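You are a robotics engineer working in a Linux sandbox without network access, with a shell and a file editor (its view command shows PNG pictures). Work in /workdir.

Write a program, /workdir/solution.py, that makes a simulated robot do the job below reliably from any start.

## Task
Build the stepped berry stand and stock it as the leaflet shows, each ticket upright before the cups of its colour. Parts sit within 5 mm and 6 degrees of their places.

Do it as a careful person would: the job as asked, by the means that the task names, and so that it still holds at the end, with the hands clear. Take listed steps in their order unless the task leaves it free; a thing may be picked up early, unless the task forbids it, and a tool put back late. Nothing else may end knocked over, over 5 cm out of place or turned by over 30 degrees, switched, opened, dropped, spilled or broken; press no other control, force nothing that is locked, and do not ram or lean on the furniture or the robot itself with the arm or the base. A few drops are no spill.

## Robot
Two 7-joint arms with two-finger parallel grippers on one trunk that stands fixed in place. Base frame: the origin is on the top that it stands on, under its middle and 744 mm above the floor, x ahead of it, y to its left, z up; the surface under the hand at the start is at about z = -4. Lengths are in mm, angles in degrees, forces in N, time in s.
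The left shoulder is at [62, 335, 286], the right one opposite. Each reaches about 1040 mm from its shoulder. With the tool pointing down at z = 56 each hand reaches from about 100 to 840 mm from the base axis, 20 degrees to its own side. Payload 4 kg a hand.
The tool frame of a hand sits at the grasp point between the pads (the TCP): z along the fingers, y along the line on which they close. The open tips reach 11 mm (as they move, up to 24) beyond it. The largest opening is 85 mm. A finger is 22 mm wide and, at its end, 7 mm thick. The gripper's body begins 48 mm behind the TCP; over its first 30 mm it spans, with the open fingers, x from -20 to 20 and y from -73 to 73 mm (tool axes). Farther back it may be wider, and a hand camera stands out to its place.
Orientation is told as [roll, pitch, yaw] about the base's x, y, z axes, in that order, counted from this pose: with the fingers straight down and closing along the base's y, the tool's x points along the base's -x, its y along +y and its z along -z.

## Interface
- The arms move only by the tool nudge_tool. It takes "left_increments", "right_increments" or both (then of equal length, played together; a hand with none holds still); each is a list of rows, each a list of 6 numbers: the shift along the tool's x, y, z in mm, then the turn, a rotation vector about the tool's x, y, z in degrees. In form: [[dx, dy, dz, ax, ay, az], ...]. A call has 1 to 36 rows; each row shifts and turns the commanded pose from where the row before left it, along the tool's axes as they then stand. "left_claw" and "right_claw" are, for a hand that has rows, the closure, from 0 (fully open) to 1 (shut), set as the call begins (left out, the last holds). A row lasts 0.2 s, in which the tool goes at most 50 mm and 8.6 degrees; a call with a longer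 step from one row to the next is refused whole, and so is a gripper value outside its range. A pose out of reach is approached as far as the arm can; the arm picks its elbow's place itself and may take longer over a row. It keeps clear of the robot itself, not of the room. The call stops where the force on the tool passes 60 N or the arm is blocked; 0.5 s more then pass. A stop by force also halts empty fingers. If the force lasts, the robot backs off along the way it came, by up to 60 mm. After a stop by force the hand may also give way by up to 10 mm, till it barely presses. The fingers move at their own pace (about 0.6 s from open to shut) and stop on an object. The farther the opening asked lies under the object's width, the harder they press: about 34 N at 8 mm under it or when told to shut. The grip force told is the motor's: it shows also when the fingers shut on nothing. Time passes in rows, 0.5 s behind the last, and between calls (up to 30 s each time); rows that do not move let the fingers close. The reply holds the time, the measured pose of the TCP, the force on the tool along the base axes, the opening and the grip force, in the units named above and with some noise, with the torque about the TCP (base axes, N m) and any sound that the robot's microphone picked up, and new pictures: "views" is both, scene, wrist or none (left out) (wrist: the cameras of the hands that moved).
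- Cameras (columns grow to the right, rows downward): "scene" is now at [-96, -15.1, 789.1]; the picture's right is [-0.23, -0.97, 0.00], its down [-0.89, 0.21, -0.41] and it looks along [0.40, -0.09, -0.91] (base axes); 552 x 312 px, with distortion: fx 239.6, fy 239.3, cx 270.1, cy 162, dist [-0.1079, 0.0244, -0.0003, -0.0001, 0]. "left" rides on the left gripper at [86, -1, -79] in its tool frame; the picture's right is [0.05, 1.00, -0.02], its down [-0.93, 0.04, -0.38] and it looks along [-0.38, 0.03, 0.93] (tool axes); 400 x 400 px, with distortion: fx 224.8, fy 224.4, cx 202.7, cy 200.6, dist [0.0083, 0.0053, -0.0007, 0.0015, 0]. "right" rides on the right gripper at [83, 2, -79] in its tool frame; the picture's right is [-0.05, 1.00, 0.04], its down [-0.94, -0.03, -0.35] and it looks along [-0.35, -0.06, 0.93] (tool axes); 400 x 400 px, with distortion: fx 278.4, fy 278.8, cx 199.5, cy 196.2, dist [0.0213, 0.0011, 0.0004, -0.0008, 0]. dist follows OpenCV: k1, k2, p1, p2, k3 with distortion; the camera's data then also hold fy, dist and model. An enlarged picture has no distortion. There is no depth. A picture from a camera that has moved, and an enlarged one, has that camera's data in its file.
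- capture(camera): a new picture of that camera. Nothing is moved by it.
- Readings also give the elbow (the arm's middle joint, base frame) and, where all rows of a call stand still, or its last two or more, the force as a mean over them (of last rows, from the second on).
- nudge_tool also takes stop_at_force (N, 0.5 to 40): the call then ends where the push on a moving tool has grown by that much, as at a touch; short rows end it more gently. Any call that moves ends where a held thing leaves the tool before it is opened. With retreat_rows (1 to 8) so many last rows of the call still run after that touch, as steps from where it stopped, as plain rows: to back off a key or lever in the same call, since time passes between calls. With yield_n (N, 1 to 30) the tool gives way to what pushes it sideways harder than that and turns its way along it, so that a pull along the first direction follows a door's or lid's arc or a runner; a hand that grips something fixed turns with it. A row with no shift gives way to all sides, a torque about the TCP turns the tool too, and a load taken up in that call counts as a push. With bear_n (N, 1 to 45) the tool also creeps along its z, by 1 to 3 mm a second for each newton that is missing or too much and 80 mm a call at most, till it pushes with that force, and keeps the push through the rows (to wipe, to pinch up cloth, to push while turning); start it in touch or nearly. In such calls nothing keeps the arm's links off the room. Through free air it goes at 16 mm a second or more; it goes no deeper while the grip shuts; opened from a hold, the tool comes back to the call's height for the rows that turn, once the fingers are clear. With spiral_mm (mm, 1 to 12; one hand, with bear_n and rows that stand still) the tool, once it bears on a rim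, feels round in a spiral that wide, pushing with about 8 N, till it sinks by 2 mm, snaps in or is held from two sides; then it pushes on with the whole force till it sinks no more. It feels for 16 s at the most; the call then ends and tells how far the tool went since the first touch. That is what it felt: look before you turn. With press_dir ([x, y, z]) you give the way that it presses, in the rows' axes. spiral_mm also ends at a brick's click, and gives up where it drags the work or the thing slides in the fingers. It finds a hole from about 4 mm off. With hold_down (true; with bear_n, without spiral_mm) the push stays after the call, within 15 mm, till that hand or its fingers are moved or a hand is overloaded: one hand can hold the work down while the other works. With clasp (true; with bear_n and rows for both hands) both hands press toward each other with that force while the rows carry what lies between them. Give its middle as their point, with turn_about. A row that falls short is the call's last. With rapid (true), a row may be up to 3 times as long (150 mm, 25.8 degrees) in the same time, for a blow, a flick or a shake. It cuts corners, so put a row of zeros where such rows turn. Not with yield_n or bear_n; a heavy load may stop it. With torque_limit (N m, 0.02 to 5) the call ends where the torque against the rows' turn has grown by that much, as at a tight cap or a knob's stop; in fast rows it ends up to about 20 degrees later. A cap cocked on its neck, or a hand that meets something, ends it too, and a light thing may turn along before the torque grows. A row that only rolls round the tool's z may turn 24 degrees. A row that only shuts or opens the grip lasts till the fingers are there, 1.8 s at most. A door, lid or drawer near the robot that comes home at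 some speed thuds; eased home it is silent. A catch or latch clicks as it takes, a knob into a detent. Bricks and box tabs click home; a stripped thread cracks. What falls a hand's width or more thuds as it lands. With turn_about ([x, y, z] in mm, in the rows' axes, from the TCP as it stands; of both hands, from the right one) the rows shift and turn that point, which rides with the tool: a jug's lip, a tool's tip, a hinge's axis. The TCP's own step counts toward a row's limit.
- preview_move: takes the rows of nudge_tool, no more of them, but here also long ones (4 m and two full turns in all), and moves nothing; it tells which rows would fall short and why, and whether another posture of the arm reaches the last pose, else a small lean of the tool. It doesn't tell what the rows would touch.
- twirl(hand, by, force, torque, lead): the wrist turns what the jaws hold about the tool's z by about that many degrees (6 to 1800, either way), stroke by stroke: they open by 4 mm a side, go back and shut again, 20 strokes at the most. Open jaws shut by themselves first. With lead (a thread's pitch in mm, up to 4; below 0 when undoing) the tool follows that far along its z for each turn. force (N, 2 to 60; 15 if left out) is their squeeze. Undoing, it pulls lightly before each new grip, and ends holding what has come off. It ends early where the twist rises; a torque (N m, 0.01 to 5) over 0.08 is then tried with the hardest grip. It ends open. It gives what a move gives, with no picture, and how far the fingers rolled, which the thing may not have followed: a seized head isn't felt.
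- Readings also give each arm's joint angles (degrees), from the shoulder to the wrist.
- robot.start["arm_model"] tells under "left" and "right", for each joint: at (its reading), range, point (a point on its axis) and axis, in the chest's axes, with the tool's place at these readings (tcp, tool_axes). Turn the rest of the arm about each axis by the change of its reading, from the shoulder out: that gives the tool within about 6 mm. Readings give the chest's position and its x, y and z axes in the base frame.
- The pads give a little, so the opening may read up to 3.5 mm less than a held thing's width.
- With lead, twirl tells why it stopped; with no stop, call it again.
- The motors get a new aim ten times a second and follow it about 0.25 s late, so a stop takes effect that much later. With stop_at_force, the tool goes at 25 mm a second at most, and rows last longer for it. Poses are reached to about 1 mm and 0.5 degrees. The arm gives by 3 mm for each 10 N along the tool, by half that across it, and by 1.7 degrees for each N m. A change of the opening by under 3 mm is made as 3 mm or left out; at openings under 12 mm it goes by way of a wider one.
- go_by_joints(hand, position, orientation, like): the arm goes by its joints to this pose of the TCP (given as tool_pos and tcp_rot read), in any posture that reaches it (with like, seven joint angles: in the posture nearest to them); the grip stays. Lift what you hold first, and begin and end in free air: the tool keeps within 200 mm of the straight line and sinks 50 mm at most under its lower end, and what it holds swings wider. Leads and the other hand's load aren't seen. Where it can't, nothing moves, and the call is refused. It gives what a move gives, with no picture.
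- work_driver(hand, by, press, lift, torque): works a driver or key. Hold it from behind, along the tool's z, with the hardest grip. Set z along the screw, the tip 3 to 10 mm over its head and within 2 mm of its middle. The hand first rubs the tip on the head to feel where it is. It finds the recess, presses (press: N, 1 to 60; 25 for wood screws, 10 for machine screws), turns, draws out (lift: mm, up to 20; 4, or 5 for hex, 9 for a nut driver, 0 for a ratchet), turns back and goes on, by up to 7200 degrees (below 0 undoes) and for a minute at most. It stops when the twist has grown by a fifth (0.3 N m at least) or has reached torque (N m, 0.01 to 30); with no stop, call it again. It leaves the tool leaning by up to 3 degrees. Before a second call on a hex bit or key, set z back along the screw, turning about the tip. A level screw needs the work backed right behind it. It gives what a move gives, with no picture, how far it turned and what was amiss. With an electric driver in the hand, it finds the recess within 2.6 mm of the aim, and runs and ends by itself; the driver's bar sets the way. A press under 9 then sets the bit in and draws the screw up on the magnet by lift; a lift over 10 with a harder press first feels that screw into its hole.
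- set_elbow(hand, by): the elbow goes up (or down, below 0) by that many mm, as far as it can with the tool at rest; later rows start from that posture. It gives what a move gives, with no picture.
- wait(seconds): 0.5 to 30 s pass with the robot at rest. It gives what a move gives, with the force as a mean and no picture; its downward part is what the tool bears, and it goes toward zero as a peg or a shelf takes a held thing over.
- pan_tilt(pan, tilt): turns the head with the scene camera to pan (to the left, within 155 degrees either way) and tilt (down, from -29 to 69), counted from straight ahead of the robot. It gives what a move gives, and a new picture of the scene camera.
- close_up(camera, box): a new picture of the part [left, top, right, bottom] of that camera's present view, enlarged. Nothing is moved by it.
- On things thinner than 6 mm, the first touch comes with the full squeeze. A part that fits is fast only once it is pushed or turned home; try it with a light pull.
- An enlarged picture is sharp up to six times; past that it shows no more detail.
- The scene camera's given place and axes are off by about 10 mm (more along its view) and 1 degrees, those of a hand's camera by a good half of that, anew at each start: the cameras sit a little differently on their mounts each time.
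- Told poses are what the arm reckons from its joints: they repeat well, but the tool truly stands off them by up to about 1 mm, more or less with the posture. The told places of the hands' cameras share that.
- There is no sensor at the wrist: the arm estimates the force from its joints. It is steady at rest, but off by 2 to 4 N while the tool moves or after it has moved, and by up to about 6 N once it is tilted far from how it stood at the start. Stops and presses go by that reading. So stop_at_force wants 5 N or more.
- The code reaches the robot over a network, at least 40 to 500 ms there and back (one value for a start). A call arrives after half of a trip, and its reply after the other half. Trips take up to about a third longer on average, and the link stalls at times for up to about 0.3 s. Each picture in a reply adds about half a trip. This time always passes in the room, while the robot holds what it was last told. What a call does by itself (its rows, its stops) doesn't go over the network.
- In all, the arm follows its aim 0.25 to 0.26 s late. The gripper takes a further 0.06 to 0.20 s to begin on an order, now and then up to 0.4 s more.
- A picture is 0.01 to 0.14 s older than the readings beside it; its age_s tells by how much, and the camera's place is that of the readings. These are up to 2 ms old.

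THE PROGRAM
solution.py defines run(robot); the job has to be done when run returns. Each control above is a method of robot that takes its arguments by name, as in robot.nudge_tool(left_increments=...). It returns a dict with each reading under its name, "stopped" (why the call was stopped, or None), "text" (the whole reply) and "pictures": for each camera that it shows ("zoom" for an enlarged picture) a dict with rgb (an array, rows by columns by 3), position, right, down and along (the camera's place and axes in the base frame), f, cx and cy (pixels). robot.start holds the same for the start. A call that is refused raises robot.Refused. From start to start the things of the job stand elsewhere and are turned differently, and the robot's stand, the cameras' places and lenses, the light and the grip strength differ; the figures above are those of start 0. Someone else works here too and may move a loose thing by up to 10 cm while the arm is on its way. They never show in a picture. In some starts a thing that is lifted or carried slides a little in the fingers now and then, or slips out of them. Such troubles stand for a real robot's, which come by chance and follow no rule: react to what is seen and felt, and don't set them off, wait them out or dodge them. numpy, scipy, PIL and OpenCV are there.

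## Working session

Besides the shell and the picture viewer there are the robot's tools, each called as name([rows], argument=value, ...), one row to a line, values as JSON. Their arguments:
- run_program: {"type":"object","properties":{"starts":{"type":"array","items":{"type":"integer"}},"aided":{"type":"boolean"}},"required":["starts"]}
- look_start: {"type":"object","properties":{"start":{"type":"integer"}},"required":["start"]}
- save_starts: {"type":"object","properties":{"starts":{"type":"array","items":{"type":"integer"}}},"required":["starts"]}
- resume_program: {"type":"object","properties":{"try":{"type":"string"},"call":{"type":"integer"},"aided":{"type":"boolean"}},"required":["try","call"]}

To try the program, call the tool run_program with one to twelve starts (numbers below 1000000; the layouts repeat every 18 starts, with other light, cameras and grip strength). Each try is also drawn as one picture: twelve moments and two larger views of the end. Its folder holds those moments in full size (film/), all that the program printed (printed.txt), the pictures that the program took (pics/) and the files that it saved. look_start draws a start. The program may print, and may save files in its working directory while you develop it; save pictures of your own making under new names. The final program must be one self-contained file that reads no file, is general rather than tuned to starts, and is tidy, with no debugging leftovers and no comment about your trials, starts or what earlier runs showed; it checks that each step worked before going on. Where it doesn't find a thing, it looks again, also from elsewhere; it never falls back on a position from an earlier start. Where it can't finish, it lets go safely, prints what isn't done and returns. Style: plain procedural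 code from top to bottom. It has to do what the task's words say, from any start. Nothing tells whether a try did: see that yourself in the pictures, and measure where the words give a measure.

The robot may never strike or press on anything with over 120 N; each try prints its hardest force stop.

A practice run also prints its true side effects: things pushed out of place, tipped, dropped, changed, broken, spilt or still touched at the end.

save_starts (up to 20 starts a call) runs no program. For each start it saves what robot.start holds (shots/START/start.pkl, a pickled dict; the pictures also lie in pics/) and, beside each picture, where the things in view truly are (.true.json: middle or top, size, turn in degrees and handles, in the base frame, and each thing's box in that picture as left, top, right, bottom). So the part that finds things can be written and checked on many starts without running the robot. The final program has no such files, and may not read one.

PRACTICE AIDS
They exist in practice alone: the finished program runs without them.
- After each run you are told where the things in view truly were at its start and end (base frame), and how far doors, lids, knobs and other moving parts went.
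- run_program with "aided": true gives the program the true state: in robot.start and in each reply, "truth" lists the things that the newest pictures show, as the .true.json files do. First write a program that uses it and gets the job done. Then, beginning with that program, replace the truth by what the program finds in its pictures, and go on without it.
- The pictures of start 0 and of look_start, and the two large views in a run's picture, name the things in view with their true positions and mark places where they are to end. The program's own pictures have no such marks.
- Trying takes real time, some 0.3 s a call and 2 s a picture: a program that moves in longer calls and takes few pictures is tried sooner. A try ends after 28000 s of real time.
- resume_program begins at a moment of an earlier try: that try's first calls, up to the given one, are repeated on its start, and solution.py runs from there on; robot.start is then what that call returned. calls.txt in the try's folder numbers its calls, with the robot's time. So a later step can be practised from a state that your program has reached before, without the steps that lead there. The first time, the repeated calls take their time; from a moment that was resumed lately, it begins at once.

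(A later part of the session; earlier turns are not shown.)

```bash
cd /workdir; ls; ls runs | tail -12; wc -l src/*.py; cat dev/build.sh; cat dev/quiet.py; cat dev/h.sh; cat dev/blk.sh
```

```text
__pycache__
dev
pics
runs
shots
solution.py
src
src_bak1
start0
060_start1
060_start125
060_start79
060_start82
061_start110
061_start114
061_start120
061_start125
062_start115
062_start119
062_start124
062_start81
    75 src/00_head.py
   148 src/10_geom.py
   230 src/20_shapes.py
    71 src/25_clear.py
   118 src/30_see.py
   242 src/40_act.py
   281 src/50_find.py
   145 src/60_survey.py
   219 src/70_plan.py
   239 src/72_check.py
   281 src/75_move_parts.py
   100 src/78_recover.py
    95 src/80_world.py
  2244 total
#!/bin/bash
cd /workdir
cat src/*.py "$@" > solution.py
python3 -m py_compile solution.py
import builtins, pickle, time
_W = []
def print(*a, **k):
    with open('log.txt', 'a') as f:
        builtins.print(*a, file=f, **k)
np.set_printoptions(precision=2, suppress=True, linewidth=200)
_snap, _call, _N, _C = snap, call, [0], [0]
TRUTH = {}
def call(w, control, **a):
    _C[0] += 1
    j0 = control == 'go_by_joints' and joints_of(w, a['hand'])
    try:
        r = _call(w, control, **a)
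    except Refusal as e:
        print('   [%d] WHY' % _C[0], str(e)[:230]); raise
    if control == 'go_by_joints' and (r['stopped'] or np.abs(joints_of(w, a['hand']) - a['like']).max() > 8 or length(tool_of(w, a['hand'])[:3, 3] - a['position']) > 5):
        print('   [%d] ODD' % _C[0], a['hand'], j0, np.array(a['like']), joints_of(w, a['hand']), np.array(a['position']), tool_of(w, a['hand'])[:3, 3], joints_of(w, other_hand(a['hand'])), r['text'].split('clock')[0][:300])
    if r.get('truth'): TRUTH['last'] = r['truth']
    if r.get('stopped'): print('   [%d] %s stopped: %s' % (_C[0], control, r['stopped'][:90]))
    if control != 'close_up' and ('sound' in r['text'] or 'hear' in r['text']): print('   [%d] SOUND' % _C[0], [l for l in r['text'].split('\n') if 'sound' in l or 'hear' in l])
    return r
def state(w):
    d = {k: v for k, v in vars(w).items() if k != 'robot'}
    d['reading'] = {k: v for k, v in w.reading.items() if k != 'pictures'}
    return d
def snap(w, camera, box=None):
    v = _snap(w, camera, box)
    d = state(w)
    d['things'] = [SimpleNamespace(**{k: x for k, x in vars(t).items() if k not in ('edges', 'spots', 'core', 'blocks')}) for t in w.things]
    d['held'] = {h: next((i for i, t in enumerate(w.things) if t is w.held[h]), None) for h in HANDS}
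    d.pop('plinth'); d.pop('steps', None)
    pickle.dump(({**vars(v), 'image': cv2.imencode('.png', np.clip(v.image, 0, 255).astype(np.uint8))[1]}, d), open('v%04d.pkl' % _C[0], 'wb'))
    return v
def checkpoint(w):
    pickle.dump(state(w), open('w%04d.pkl' % _C[0], 'wb'))
    print('== call', _C[0], 'clock', w.reading['clock'], 'cpu', round(time.process_time()))
def d6(a, b):
    e = inverse(a) @ b
    return np.r_[e[:3, 3], rotation_vector(e)]

_glide = glide
def glide(w, hand, goal, *a, **k):
    j0, t0 = joints_of(w, hand), tool_of(w, hand)
    try:
        return _glide(w, hand, goal, *a, **k)
    except Trouble:
        print('   GLIDE', _C[0], 'wanted', d6(t0, goal), 'miss', d6(goal, tool_of(w, hand)), j0, joints_of(w, hand), w.reading['text'].split('\n')[0][:200])
        raise

def lost(w, hand):
    snap(w, 'scene')
    print('LOST', [(t['name'], t['centre'], t['tilt']) for t in call(w, 'capture', camera='scene').get('truth', []) if t['tilt']])
#!/bin/bash
cd /workdir
grep -E "TROUBLE|LOST|SOUND|GLIDE|REFUSED|EXAMINE|^The |^Not done|^On |DROP|SKIP| cost |wedge|== call" runs/$1/log.txt | sed 's/array//g; s/ *match.*LOST.*/L/; s/LOST.*/L/; s/GLIDE.*/GLIDE/; s/the //g; s/EXAMINE/EX/; s/is not where it was/notwhere/; s/fingers met something beside/met/; s/  */ /g; s/ clock.*//; s/TROUBLE: /T:/; s/\.[0-9]*\([] ]\)/\1/g' | cut -c1-${2:-110} | tr '\n' '|' | sed 's/== call/\n@/g'
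#!/bin/bash
awk -v n="$2" '/^== call/{p=($3==n)} p' /workdir/runs/$1/log.txt | sed 's/  */ /g; s/\(\.[0-9]\)[0-9]*\([] ]\)/\1\2/g' | grep -v "^ trace" | cut -c1-${3:-100}
```

```bash
cd /workdir; dev/h.sh 062_start81 | grep -E "DROP|T:|EX" | cut -c1-260
```

```text
@ 143|red cup right cost 3 lean 24 [ 216 -111 -2]| slid 23 wedge 3 2 2 True| slid 23 wedge 2 2 2 True|T:fingers did not get hold of red cup.|
@ 214|red cup right cost 2 lean 24 [ 568 -163 -2 ]| slid 3 wedge 2 1 3 False|DROP red cup [ 567 -159 126]|T:left tool.|
@ 265|L|On raising right hand: red cup slipped out.| EX red cup (([ 536.18, -204 , 20]), 82) 0.92|red cup left cost 24 lean 30 [ 551 -174 15]| slid 7 wedge 2 1 6 False|red cup right cost 5 lean 24 [ 570 -150 -2]| slid 1 wedge 2 1 3 False|
@ 494|red cup left cost 2 lean 24 [ 216 -110 -1]| slid 22 wedge 2 2 2 True| slid 13 wedge 2 0 4 True|T:fingers did not get hold of red cup.|
@ 889|blue cup right cost 2 lean 24 [307 -73 -2]| slid 22 wedge 2 2 2 True| slid 2 wedge 2 1 3 False|DROP blue cup [308 -73 125]|T:left tool.|
@ 983|L|On raising right hand: blue cup slipped out.| EX blue cup (([ 322 , -111.04, 19]), 82) 0.79|blue cup right cost 9 lean 42 [304 -82 15]| slid 1 wedge 2 1 1 False|blue cup left cost 3 lean 24 [240 -90 -2]| slid 16 wedge 2 1 4 True| slid 1 wedge 2 1 3 Fal
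@ 1275|green cup right cost 3 lean 24 [462 39 -2]| slid 15 wedge 2 1 5 True| slid 15 wedge 2 1 5 True|T:fingers did not get hold of green cup.|
@ 1464|green cup left cost 3 lean 24 [461 40 -1 ]| slid 2 wedge 2 1 3 False|DROP green cup [464 36 125]| [1514] SOUND ['heard: thud']|T:left tool.|
@ 1515|L|On raising left hand: green cup slipped out.| EX green cup (([460.61, 20.76, 20]), 82) 0.83|green cup left cost 33 lean 0 [489 37 15]| slid 16 wedge 2 1 3 True| slid 13 wedge 2 1 3 True|T:fingers did not get hold of green cup.|
@ 1643| EX green cup (([463.33, 18.12, 20]), 82) 0.85|green cup right cost 40 lean 24 [491 35 15]| slid 2 wedge 1 1 4 False|green cup right cost 6 lean 24 [210 -90 -2]| slid 3 wedge 2 1 1 False|
@ 1818|green cup left cost 2 lean 24 [ 246 -213 -2]| slid 16 wedge 2 1 5 True| slid 15 wedge 2 1 5 True|T:fingers did not get hold of green cup.|
@ 2011|red ticket right cost 4 lean 12 [ 416 -130 1]|DROP red ticket [395 -73 128]|T:left tool.|
@ 2028|L|On raising right hand: red ticket slipped out.| EX red ticket (([365.29, -40.15, -0]), 90) 1.0|T:red ticket had to be pushed into open.|
@ 2055| EX red ticket (([381.16, -33.27, -0]), 90) 0.97|T:no red ticket can be taken to its seat.|
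@ 2071| EX red ticket (([381.08, -33.24, -0]), 90) 0.97|T:no red ticket can be taken to its seat.|
@ 2100| EX red ticket (([381.2, -33.2, -0]), 90) 0.97|T:no red ticket can be taken to its seat.|
@ 2116| EX red ticket (([380.99, -33.22, -0]), 90) 0.97|T:no red ticket can be taken to its seat.|
@ 2132| EX red ticket (([381.23, -33.32, -0]), 90) 0.97|T:no red ticket can be taken to its seat.|
@ 2161| EX red ticket (([381.17, -33.34, -0]), 90) 0.96|T:no red ticket can be taken to its seat.|
```

```bash
cd /workdir; cat src/00_head.py src/10_geom.py src/20_shapes.py
```

```text
"""Builds the stepped berry stand and stocks it as the leaflet shows.

Lengths are in mm and angles in degrees. A pose is a 4 x 4 matrix in the base frame.
"""
from functools import cache
from types import SimpleNamespace

import cv2
import numpy as np
from scipy import ndimage
from scipy.sparse.csgraph import dijkstra
from scipy.spatial.transform import Rotation

HANDS = ("left", "right")
CAMERAS = HANDS + ("scene",)
X, Y, Z = np.eye(3)
DOWN = np.diag([-1.0, 1.0, -1.0, 1.0])
PARKED = np.array([0.0, -22.0, 0.0, 80.0, 0.0, 65.0, 0.0])
ALOFT = np.array([0.0, -5.0, 0.0, 85.0, 0.0, 100.0, 0.0])  # out of the way with a load
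HOVER, LIFT = 100, 75  # how far off the tool waits before a grip, and how high it lifts
SPARES, SLACK = (15, 7), 8.5  # how much wider than a thing the fingers open to take it and to leave it
ALL_ROUND = ((0, 20), (-70, -15), (70, -15))  # spins and leans of a hand that looks a thing over
ON_TABLE, ANYHOW = [7, 7, 0.3, 0.1, 0.1, 5], [14, 14, 14, 12, 12, 8]  # leeway of a fit along and about x, y and z

# Proportions of the kit; its size is measured. A part's origin is the middle of its foot, x runs along it.
# The plinth's ticket rail lies toward -y, a side's highest step toward +x.
PLINTH = SimpleNamespace(length=288, width=240, height=21.8, groove_x=123.2, groove_y=10.9, groove_length=198,
                         groove_width=12.85, rail_y=-108.5, rail_length=218.6, rail_width=17.8, rail_top=33.8, pitch=73.55,
                         slot_length=57.25, slot_width=4.85, groove_floor=4, slot_floor=22)
SIDE = SimpleNamespace(run=65.45, thickness=11.9, low=37.7, rise=31.7, peg_radius=3.9, peg_shoulder=13.5, peg_height=16)
TREAD = SimpleNamespace(length=274, width=53.6, height=12.9, hole_x=123.1, hole_radius=4.4, pitch=73.4, pocket_radius=19.75,
                        pocket_floor=4)
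TICKET = SimpleNamespace(length=55.55, thickness=3.97, height=39.7)
CUP = SimpleNamespace(foot_radius=17.4, neck_radius=22.6, neck=43.5, rim_radius=23.7, rim=45.8, mouth_radius=21.7, height=65.3)
RACK = SimpleNamespace(floor=4, depth=16, bar_top=12, bar_width=35.8)
LEAFLET = SimpleNamespace(width=438, height=310, slope=60)
# How far under a board's width the fingers close, for a weak and for a strong gripper (its force in N when shut).
STRENGTHS, SQUEEZE = (30, 45), (8, 6)
# How far under a cup's width the fingers are set before they slide onto it; closing them on it would dent it.
CUP_SQUEEZE = SimpleNamespace(first=3.3, least=1.8, most=4.7)
# How deep a part's seat is, and how far above the seat's floor it is let go.
ENTRY = {"side": 18, "tread": 16, "cup": 9, "ticket": 12}
LET_GO = {"side": 0, "tread": 0, "cup": 0, "ticket": 4}
# Offsets at which a part is tried in its seat, one after the other.
PROBES = ((0, 0), (0, 0), (0, 0), (1.4, 0), (-1.4, 0), (0, 0.8), (0, -0.8),
          (1.2, 1), (-1.2, -1), (1.2, -1), (-1.2, 1), (2.8, 0), (-2.8, 0))
# Turns about its x in which a part lies on the table, and in which it may lean on something.
LYING = {"side": (0, 90, -90), "tread": (0, 90, 180), "cup": (0, 82), "ticket": (0, 90)}
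LEANING = {"side": (30, -30, 60, -60), "tread": (30, 60), "cup": (40, 120), "ticket": (30, 60)}
# Share of its outline that a picture has to show for a part to count as seen where it is expected, and as found elsewhere.
TRUST = {"side": 0.45, "tread": 0.8, "cup": 0.4, "ticket": 0.5}
FOUND = {"plinth": 0.7, "side": 0.7, "tread": 0.84, "cup": 0.56, "ticket": 0.72}
THIN = ("side", "ticket")

# Weights of red, green and blue that rise across an edge toward the named surface.
BRIGHT = np.array([0.33, 0.34, 0.33])
WOODEN = np.array([1.0, 0.0, -1.0])
CHALKY = np.array([0.0, 0.3, 0.7])
COLOURS = {"red": np.array([0.8, -0.8, 0.0]), "green": np.array([-0.7, 1.5, -0.8]), "blue": np.array([-0.6, -0.5, 1.1])}
# Hue, its leeway and the least saturation of a paint, in the plane of log(red / green) and log(green / blue).
PAINTS = {"wood": (46, 34, 0.12), "red": (-6, 24, 0.35), "green": (118, 34, 0.18), "blue": (-110, 32, 0.15)}


class Trouble(Exception):
    """A step did not work out."""


class Refusal(Trouble):
    """The robot refused a call."""


def varied(record, **changes):
    return SimpleNamespace(**{**vars(record), **changes})


# ---------------------------------------------------------------- poses

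def shift(x=0.0, y=0.0, z=0.0):
    pose = np.eye(4)
    pose[:3, 3] = x, y, z
    return pose


def turn(axis, angle):
    """Pose, or array of poses, turned about an axis through the origin."""
    angle = np.radians(np.asarray(angle, float))[..., None, None]
    x, y, z = axis
    cross = np.array([[0, -z, y, 0], [z, 0, -x, 0], [-y, x, 0, 0], [0, 0, 0, 0]])
    return np.eye(4) + np.sin(angle) * cross + (1 - np.cos(angle)) * (cross @ cross)


def twist(values):
    """Pose from a shift and a rotation vector."""
    pose = shift(*values[:3])
    pose[:3, :3] = cv2.Rodrigues(np.radians(np.asarray(values[3:6], float)))[0]
    return pose


def rotation_vector(pose):
    return Rotation.from_matrix(pose[..., :3, :3]).as_rotvec(degrees=True)


def inverse(pose):
    return np.linalg.inv(pose)


def apply(pose, points):
    points = np.asarray(points, float)
    if pose.ndim == 2:
        return points @ pose[:3, :3].T + pose[:3, 3]
    return points @ pose[..., :3, :3].swapaxes(-1, -2) + pose[..., None, :3, 3]


def length(vectors):
    return np.linalg.norm(vectors, axis=-1)


def unit(vectors):
    return vectors / np.maximum(length(vectors), 1e-9)[..., None]


def wrap(angle):
    return (angle + 180.0) % 360.0 - 180.0


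def bearing(x, y):
    return np.degrees(np.arctan2(y, x))


def yaw_of(pose):
    return bearing(pose[0, 0], pose[1, 0])


def tilt_of(pose):
    return np.degrees(np.arccos(np.clip(pose[2, 2], -1, 1)))


def gap(a, b):
    """Distance and angle between two poses."""
    return length(a[:3, 3] - b[:3, 3]), length(rotation_vector(inverse(a) @ b))


def between(a, b, share):
    pose = a @ twist(np.r_[0, 0, 0, rotation_vector(inverse(a) @ b) * share])
    pose[:3, 3] += (b[:3, 3] - a[:3, 3]) * share
    return pose


# ---------------------------------------------------------------- arm kinematics

def chain(arm, joints):
    """Tool poses, joint places and joint axes for rows of joint angles."""
    joints = np.atleast_2d(joints)
    pose = np.tile(arm.chest, (len(joints), 1, 1))
    places, axes = [], []
    for i, (point, axis) in enumerate(zip(arm.points, arm.axes)):
        places.append(pose[:, :3, :3] @ point + pose[:, :3, 3])
        axes.append(pose[:, :3, :3] @ axis)
        link = turn(axis, joints[:, i] - arm.at[i])
        link[:, :3, 3] = point - link[:, :3, :3] @ point
        pose = pose @ link
    return pose @ arm.tool, np.stack(places, 1), np.stack(axes, 1)


def read_arm(start, hand):
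    model = start["arm_model"][hand]
    chest, tool = shift(*start["chest position"]), shift(*model["tcp"])
    chest[:3, :3] = Rotation.from_matrix(np.array(start["chest axes"]).T).as_matrix()
    tool[:3, :3] = Rotation.from_matrix(np.array(model["tool_axes"]).T).as_matrix()
    arm = SimpleNamespace(chest=chest, tool=tool, at=np.array(model["at"]), limits=np.array(model["range"]),
                          points=np.array(model["point"]), axes=unit(np.array(model["axis"])))
    arm.upright, places, axes = (value[0] for value in chain(arm, np.zeros(7)))
    arm.signs = np.sign(axes @ (Y + Z))
    arm.shoulder = np.r_[places[0, :2], places[1, 2]]
    arm.links = np.diff([places[1, 2], places[3, 2], places[5, 2], arm.upright[2, 3]])
    return arm


def follow(arm, joints, poses, rounds=3):
    """Least joint motion that brings the tool to nearby poses, and whether it gets there."""
    joints = np.array(np.atleast_2d(joints), float)
    for _ in range(rounds + 1):
        tool, places, axes = chain(arm, joints)
        miss = np.c_[(poses[..., :3, 3] - tool[:, :3, 3]) / 1000,
                     np.radians(rotation_vector(poses[..., :3, :3] @ tool[:, :3, :3].swapaxes(1, 2)))]
        rates = np.concatenate([np.cross(axes, tool[:, None, :3, 3] - places) / 1000, axes], 2)
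        step = rates @ np.linalg.solve(rates.swapaxes(1, 2) @ rates + 1e-5 * np.eye(6), miss[..., None])
        joints += np.clip(np.degrees(step[..., 0]), -20, 20)
    return joints, length(miss) < 1.5e-3


def postures(arm, poses, swivels):
    """Joint angles for tool poses, the elbow swung from its highest place by the given angles."""
    upper, fore, hand = arm.links
    reach = poses[:, :3, 3] - hand * poses[:, :3, 2] - arm.shoulder
    span = np.clip(length(reach), 1.1 * (upper - fore), 0.999 * (upper + fore))
    along = unit(reach)
    side = unit(np.cross(Z, along))
    out = (upper ** 2 - fore ** 2 + span ** 2) / (2 * span)
    swivels = np.radians(swivels)[:, None]
    elbow = along * out[:, None] + np.sqrt(upper ** 2 - out ** 2)[:, None] * (
        np.cos(swivels) * np.cross(along, side) + np.sin(swivels) * side)
    sense = np.where((elbow[:, :2] * along[:, :2]).sum(1) < 0, -1.0, 1.0)
    frame = np.tile(np.eye(4), (len(poses), 1, 1))
    joints = []
    for link, sign in ((elbow, sense), (along * span[:, None] - elbow, 1.0), (poses[:, :3, 2], None)):
        x, y, z = np.einsum("nij,ni->jn", frame[:, :3, :3], link)
        if sign is None:
            sign = np.where(x < -np.abs(y), -1.0, 1.0)
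        joints += [bearing(sign * x, sign * y), sign * bearing(z, np.hypot(x, y))]
        frame = frame @ turn(Z, joints[-2]) @ turn(Y, joints[-1])
    rest = frame[:, :3, :3].swapaxes(1, 2) @ poses[:, :3, :3] @ arm.upright[:3, :3].T
    joints.append(bearing(rest[:, 0, 0], rest[:, 1, 0]))
    joints, reached = follow(arm, np.stack(joints, 1) * arm.signs, poses, 2)
    return wrap(joints), reached


def joint_room(arm, joints):
    """Degrees left to the nearest joint limit; a nearly straight or sharply bent elbow counts as close to one."""
    room = np.minimum(joints - arm.limits[:, 0], arm.limits[:, 1] - joints).min(-1)
    return np.minimum(room, np.interp(joints[..., 3], [14, 75, 132, 140, 144], [0, 61, 4, 3, 0]))


# ---------------------------------------------------------------- shapes of the parts

def block(low, high, rounding=0.0):
    """A box with rounded edges as one row: axes, middle, half sizes, rounding."""
    low, high = np.asarray(low, float), np.asarray(high, float)
    return np.r_[np.eye(3).ravel(), (low + high) / 2, np.abs(high - low) / 2 - rounding, rounding]


def rod(a, b, radius):
    along = unit(np.subtract(b, a))
    side = unit(np.cross(along, np.eye(3)[np.argmin(np.abs(along))]))
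    return np.r_[side, np.cross(along, side), along, np.add(a, b) / 2, 0, 0, length(np.subtract(b, a)) / 2, radius]


def moved(blocks, pose, scale=1.0):
    blocks = np.reshape(blocks, (-1, 16))
    axes = blocks[:, :9].reshape(-1, 3, 3) @ pose[:3, :3].T
    return np.c_[axes.reshape(-1, 9), apply(pose, blocks[:, 9:12] * scale), blocks[:, 12:] * scale]


def within_blocks(points, blocks):
    """Coordinates of points in the axes of each block."""
    axes = blocks[:, :9].reshape(-1, 3, 3)
    local = points @ axes.reshape(-1, 3).T - np.einsum("nij,nj->ni", axes, blocks[:, 9:12]).ravel()
    return local.reshape(*points.shape[:-1], -1, 3)


def oblong(x, y, z, size_x, size_y):
    return np.array([[-1, -1, 0], [1, -1, 0], [1, 1, 0], [-1, 1, 0]]) * [size_x / 2, size_y / 2, 0] + [x, y, z]


def circle(x, y, z, radius, count=32):
    angle = np.arange(count) * 2 * np.pi / count
    return np.c_[x + radius * np.cos(angle), y + radius * np.sin(angle), np.full(count, z)]


def edge(a, b, inner, outer, tint, spacing):
    """Samples of an edge that shows while the face on its left is seen and the other is not.

    A row holds the place, the edge's direction, the two faces' normals and the colour weights.
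    """
    count = max(1, round(length(b - a) / spacing))
    share = (np.arange(count)[:, None] + 1) / (count + 1)
    return np.c_[a + (b - a) * share, np.tile(np.r_[unit(b - a), inner, outer, tint], (count, 1))]


def moved_edges(edges, pose, scale=1.0):
    directions = edges[:, 3:12].reshape(-1, 3) @ pose[:3, :3].T
    return np.c_[apply(pose, edges[:, :3] * scale), directions.reshape(-1, 9), edges[:, 12:]]


def solid_edges(low, high, tint, spacing, parts="low high wall"):
    """Outline samples of the solid between two rings that run anticlockwise as seen from beyond the second."""
    up = unit(high.mean(0) - low.mean(0))
    walls = unit(np.cross(np.roll(low, -1, 0) - low, high - low))
    rows = []
    for i, wall in enumerate(walls):
        j = (i + 1) % len(walls)
        for part, a, b, other in (("low", low[i], low[j], -up), ("high", high[j], high[i], up),
                                  ("wall", low[j], high[j], walls[j])):
            if part in parts:
                rows += [edge(a, b, wall, other, tint, spacing), edge(b, a, other, wall, tint, spacing)]
    return np.vstack(rows)


def ring_edges(ring, tint, spacing):
    """Samples of a patch or hole on an upward face."""
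    return np.vstack([edge(a, b, Z, -Z, tint, spacing) for a, b in zip(ring, np.roll(ring, -1, 0))])


def plinth_shape():
    p = PLINTH
    edges = [solid_edges(oblong(0, 0, 0, p.length, p.width), oblong(0, 0, p.height, p.length, p.width), WOODEN, 14),
             ring_edges(oblong(0, p.rail_y, p.rail_top, p.rail_length, p.rail_width), BRIGHT, 10)]
    for i in (-1, 1):
        edges.append(ring_edges(oblong(i * p.groove_x, p.groove_y, p.height, p.groove_width, p.groove_length), -BRIGHT, 5))
    for i in (-1, 0, 1):
        edges.append(ring_edges(oblong(i * p.pitch, p.rail_y, p.rail_top, p.slot_length, p.slot_width), -BRIGHT, 6))
    blocks = [block([-p.length / 2, -p.width / 2, 0], [p.length / 2, p.width / 2, p.height]),
              block([-p.rail_length / 2, p.rail_y - p.rail_width / 2, 0],
                    [p.rail_length / 2, p.rail_y + p.rail_width / 2, p.rail_top])]
    return np.vstack(edges), np.array(blocks), np.vstack([circle(0, 0, p.height, 100, 8), oblong(0, 0, p.height, 200, 200)])


def side_shape():
    s = SIDE
    profile, edges, blocks = [[-1.5 * s.run, 0, 0]], [], []
    for i in range(3):
        x, top = (i - 1) * s.run, s.low + i * s.rise
        profile += [[x - s.run / 2, 0, top], [x + s.run / 2, 0, top]]
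        edges += [solid_edges(circle(x, 0, top, s.peg_radius, 16), circle(x, 0, top + s.peg_shoulder, s.peg_radius, 16), WOODEN, 4),
                  ring_edges(oblong(x, 0, top, s.run, s.thickness), CHALKY, 6),
                  edge(*oblong(x, 0, top, s.run, s.thickness)[[3, 0]], Z, -Z, CHALKY, 1.5)]
        blocks += [block([x - s.run / 2, -s.thickness / 2, 0], [1.5 * s.run, s.thickness / 2, top]),
                   block([x - 2.7, -2.7, top], [x + 2.7, 2.7, top + s.peg_height])]
    profile = np.array(profile + [[1.5 * s.run, 0, 0]])
    edges.append(solid_edges(profile - Y * s.thickness / 2, profile + Y * s.thickness / 2, CHALKY, 6))
    spots = [[(i - 1) * s.run + x, 0, s.low + i * s.rise - z] for i in range(3) for x, z in ((-24, 7), (-12, 1), (12, 1), (24, 7))]
    return np.vstack(edges), np.array(blocks), np.array(spots)


def tread_shape():
    t = TREAD
    edges = [solid_edges(oblong(0, 0, 0, t.length, t.width), oblong(0, 0, t.height, t.length, t.width), WOODEN, 8)]
    edges += [ring_edges(circle(i * t.pitch, 0, t.height, t.pocket_radius), -BRIGHT, 8) for i in (-1, 0, 1)]
    edges += [ring_edges(circle(i * t.hole_x, 0, t.height, t.hole_radius, 16), -BRIGHT, 8) for i in (-1, 1)]
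    blocks = [block([-t.length / 2, -t.width / 2, 0], [t.length / 2, t.width / 2, t.height])]
    return np.vstack(edges), np.array(blocks), np.vstack([oblong(0, 0, t.height, x, 34) for x in (74, 200, 254)])


def ticket_shape(tint):
    t = TICKET
    edges = solid_edges(oblong(0, 0, 0, t.length, t.thickness), oblong(0, 0, t.height, t.length, t.thickness), tint, 2)
    blocks = [block([-t.length / 2, -t.thickness / 2, 0], [t.length / 2, t.thickness / 2, t.height])]
    return edges, np.array(blocks), np.array([[x, 0, z] for x in (-22, -18, 18, 22) for z in (20, 36)])


def slot_shape():
    """One ticket's share of the bar in which the tickets are laid out."""
    size = PLINTH.pitch, RACK.bar_width
    bar = solid_edges(oblong(0, 0, -RACK.floor, *size), oblong(0, 0, RACK.bar_top, *size), WOODEN, 3)
    slot = ring_edges(oblong(0, 0, RACK.bar_top, PLINTH.slot_length, PLINTH.slot_width), -BRIGHT, 2)
    blocks = [block([-size[0] / 2, -size[1] / 2, -RACK.floor], [size[0] / 2, size[1] / 2, RACK.bar_top])]
    return np.vstack([bar[np.abs(bar[:, 3]) > 0.9], slot]), np.array(blocks), oblong(0, 0, RACK.bar_top, 40, 18)


def cup_shape(tint):
    c = CUP
    collar = circle(0, 0, c.neck, c.rim_radius, 48)
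    edges = [solid_edges(circle(0, 0, 0, c.foot_radius), circle(0, 0, c.neck, c.neck_radius), tint, 3, "low wall"),
             solid_edges(collar, circle(0, 0, c.rim, c.rim_radius, 48), BRIGHT, 8, "low high"),
             ring_edges(circle(0, 0, c.rim, c.mouth_radius, 48), -BRIGHT, 8)]
    spots = np.vstack([circle(0, 0, z, radius, 8) for z, radius in ((2, 15), (25, 18), (49, 18), (58, 9))])
    body = [moved([block([-19, -7, 30], [19, 7, c.neck])], spin) for spin in turn(Z, [0, 45, 90, 135])]
    return np.vstack(edges), np.vstack([block([-14, -14, c.rim], [14, 14, 0.93 * c.height]), *body]), spots


def leaflet_shape():
    size = LEAFLET.width, LEAFLET.height
    blocks = [block([-size[0] / 2, 0, -6], [size[0] / 2, size[1], 0])]
    return ring_edges(oblong(0, size[1] / 2, 0, *size), BRIGHT, 12), np.array(blocks), oblong(0, size[1] / 2, 0, *np.subtract(size, 50))


def new_thing(kind, pose=None, colour=None):
    """A thing has edges to fit, spots that show its paint, a core that hides its own edges and blocks to keep clear of."""
    shape, paint = {"plinth": (plinth_shape, "wood"), "side": (side_shape, "white"), "tread": (tread_shape, "wood"),
                    "ticket": (ticket_shape, colour), "cup": (cup_shape, colour), "slot": (slot_shape, "wood"),
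                    "leaflet": (leaflet_shape, "white")}[kind]
    edges, core, spots = shape(COLOURS[colour]) if colour else shape()
    blocks = np.array([rod(24 * Z, CUP.rim * Z, CUP.rim_radius), block([-18, -18, -1], [18, 18, 30], 9)]) if kind == "cup" else core
    return SimpleNamespace(kind=kind, colour=colour, name=f"{colour or ''} {kind}".strip(), pose=pose, edges=edges,
                           spots=spots, paint=paint, core=core, blocks=blocks, seat=None, rack=None, last_seen=None,
                           anchor=pose, misses=dict.fromkeys(HANDS, 0), snags=[], sunk=RACK.depth * (kind in ("side", "ticket")))


def sized(pose, scale):
    return pose @ np.diag([scale, scale, scale, 1.0])


def middle_of(w, thing, pose):
    return apply(sized(pose, w.scale), thing.spots.mean(0))


def heights(w, thing, pose):
    """The levels of the thing's lowest and highest point."""
    return np.percentile(apply(sized(pose, w.scale), thing.edges[:, :3])[:, 2], [0, 100])


def resting(w, thing, turned):
    """Pose in which the thing, so turned, rests on the level zero with its middle over the origin."""
    return shift(*-middle_of(w, thing, turned)[:2], -heights(w, thing, turned)[0]) @ turned


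def lies_flat(thing, pose):
    return thing.kind in THIN and abs(pose[2, 1]) > 0.8


def likenesses(thing):
    """Turns that leave the thing looking the same."""
    return turn(Z, {"cup": np.arange(0, 360, 10), "tread": [0, 180], "ticket": [0, 180]}.get(thing.kind, [0]))


def misfit(thing, pose, target):
    """Distance and angle of a thing from the target, its likenesses allowed for."""
    distance, angle = min(gap(pose, target @ likeness) for likeness in likenesses(thing))
    return distance, tilt_of(inverse(target) @ pose) if thing.kind == "cup" else angle


# ---------------------------------------------------------------- shape of the robot

def tip_reach(opening):
    """How far the finger tips stand out beyond the tool's middle."""
    return 24 - 57 * (1 - np.sqrt(1 - ((opening / 2 - 6) / 57) ** 2))


@cache
def hand_blocks(opening):
    """Five blocks for the body and the camera, then those of the fingers."""
    tip, half = tip_reach(opening), opening / 2
    blocks = [block([-20, -64 - opening / 10, -105], [20, 64 + opening / 10, -56], 8),
              block([-38, -40, -200], [38, 40, -96], 20),
              block([-54, -17, -121], [-30, 17, -82]),
              block([64, -17, -116], [103, 17, -78], 8),
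              block([36, -48, -170], [81, 48, -136], 6)]
    for sign in (-1, 1):
        blocks += [block([-11, sign * half, tip - 38], [11, sign * (half + 7), tip]),
                   block([-11, sign * half, tip - 40], [11, sign * (half + 13.5), tip - 6])]
        root, knuckle, back, heel, crank = [1, sign, 1] * np.array([
            [0, 13, -77], [0, half + 8, tip - 45], [0, half + 9, tip - 14], [0, half + 26, tip - 51],
            [0, 55 + opening / 11, -63 - opening / 4]])
        for a, b, width in ((root, knuckle, 19.5), (knuckle, heel, 14), (back, heel, 14), (heel, crank, 16)):
            link = block([-width, -length(b - a) / 2 - 6, -6], [width, length(b - a) / 2 + 6, 6], 4)
            blocks.append(moved(link, shift(*(a + b) / 2) @ turn(X, bearing(*(b - a)[1:])))[0])
    return np.array(blocks)


def arm_blocks(w, hand):
    arm = w.arms[hand]
    tool, places, _ = (value[0] for value in chain(arm, w.reading[hand + "_joint angles"]))
    bones = [arm.shoulder * [1, 1, 0], arm.shoulder, places[3], places[5], places[6]]
    limbs = [rod(a, b, radius) for a, b, radius in zip(bones, bones[1:], (50, 60, 52, 44))]
    return np.vstack([limbs, moved(hand_blocks(w.reading[hand + "_width"]), tool)])


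@cache
def mast_blocks():
    return np.array([block([-50, -50, -60], [50, 50, 34], 20), block([-75, -28, 20], [72, 28, 88], 4),
                     rod([0, 0, 70], [-160, 0, 780], 22), rod([-160, 0, 790], [-110, 0, 790], 75)])
```

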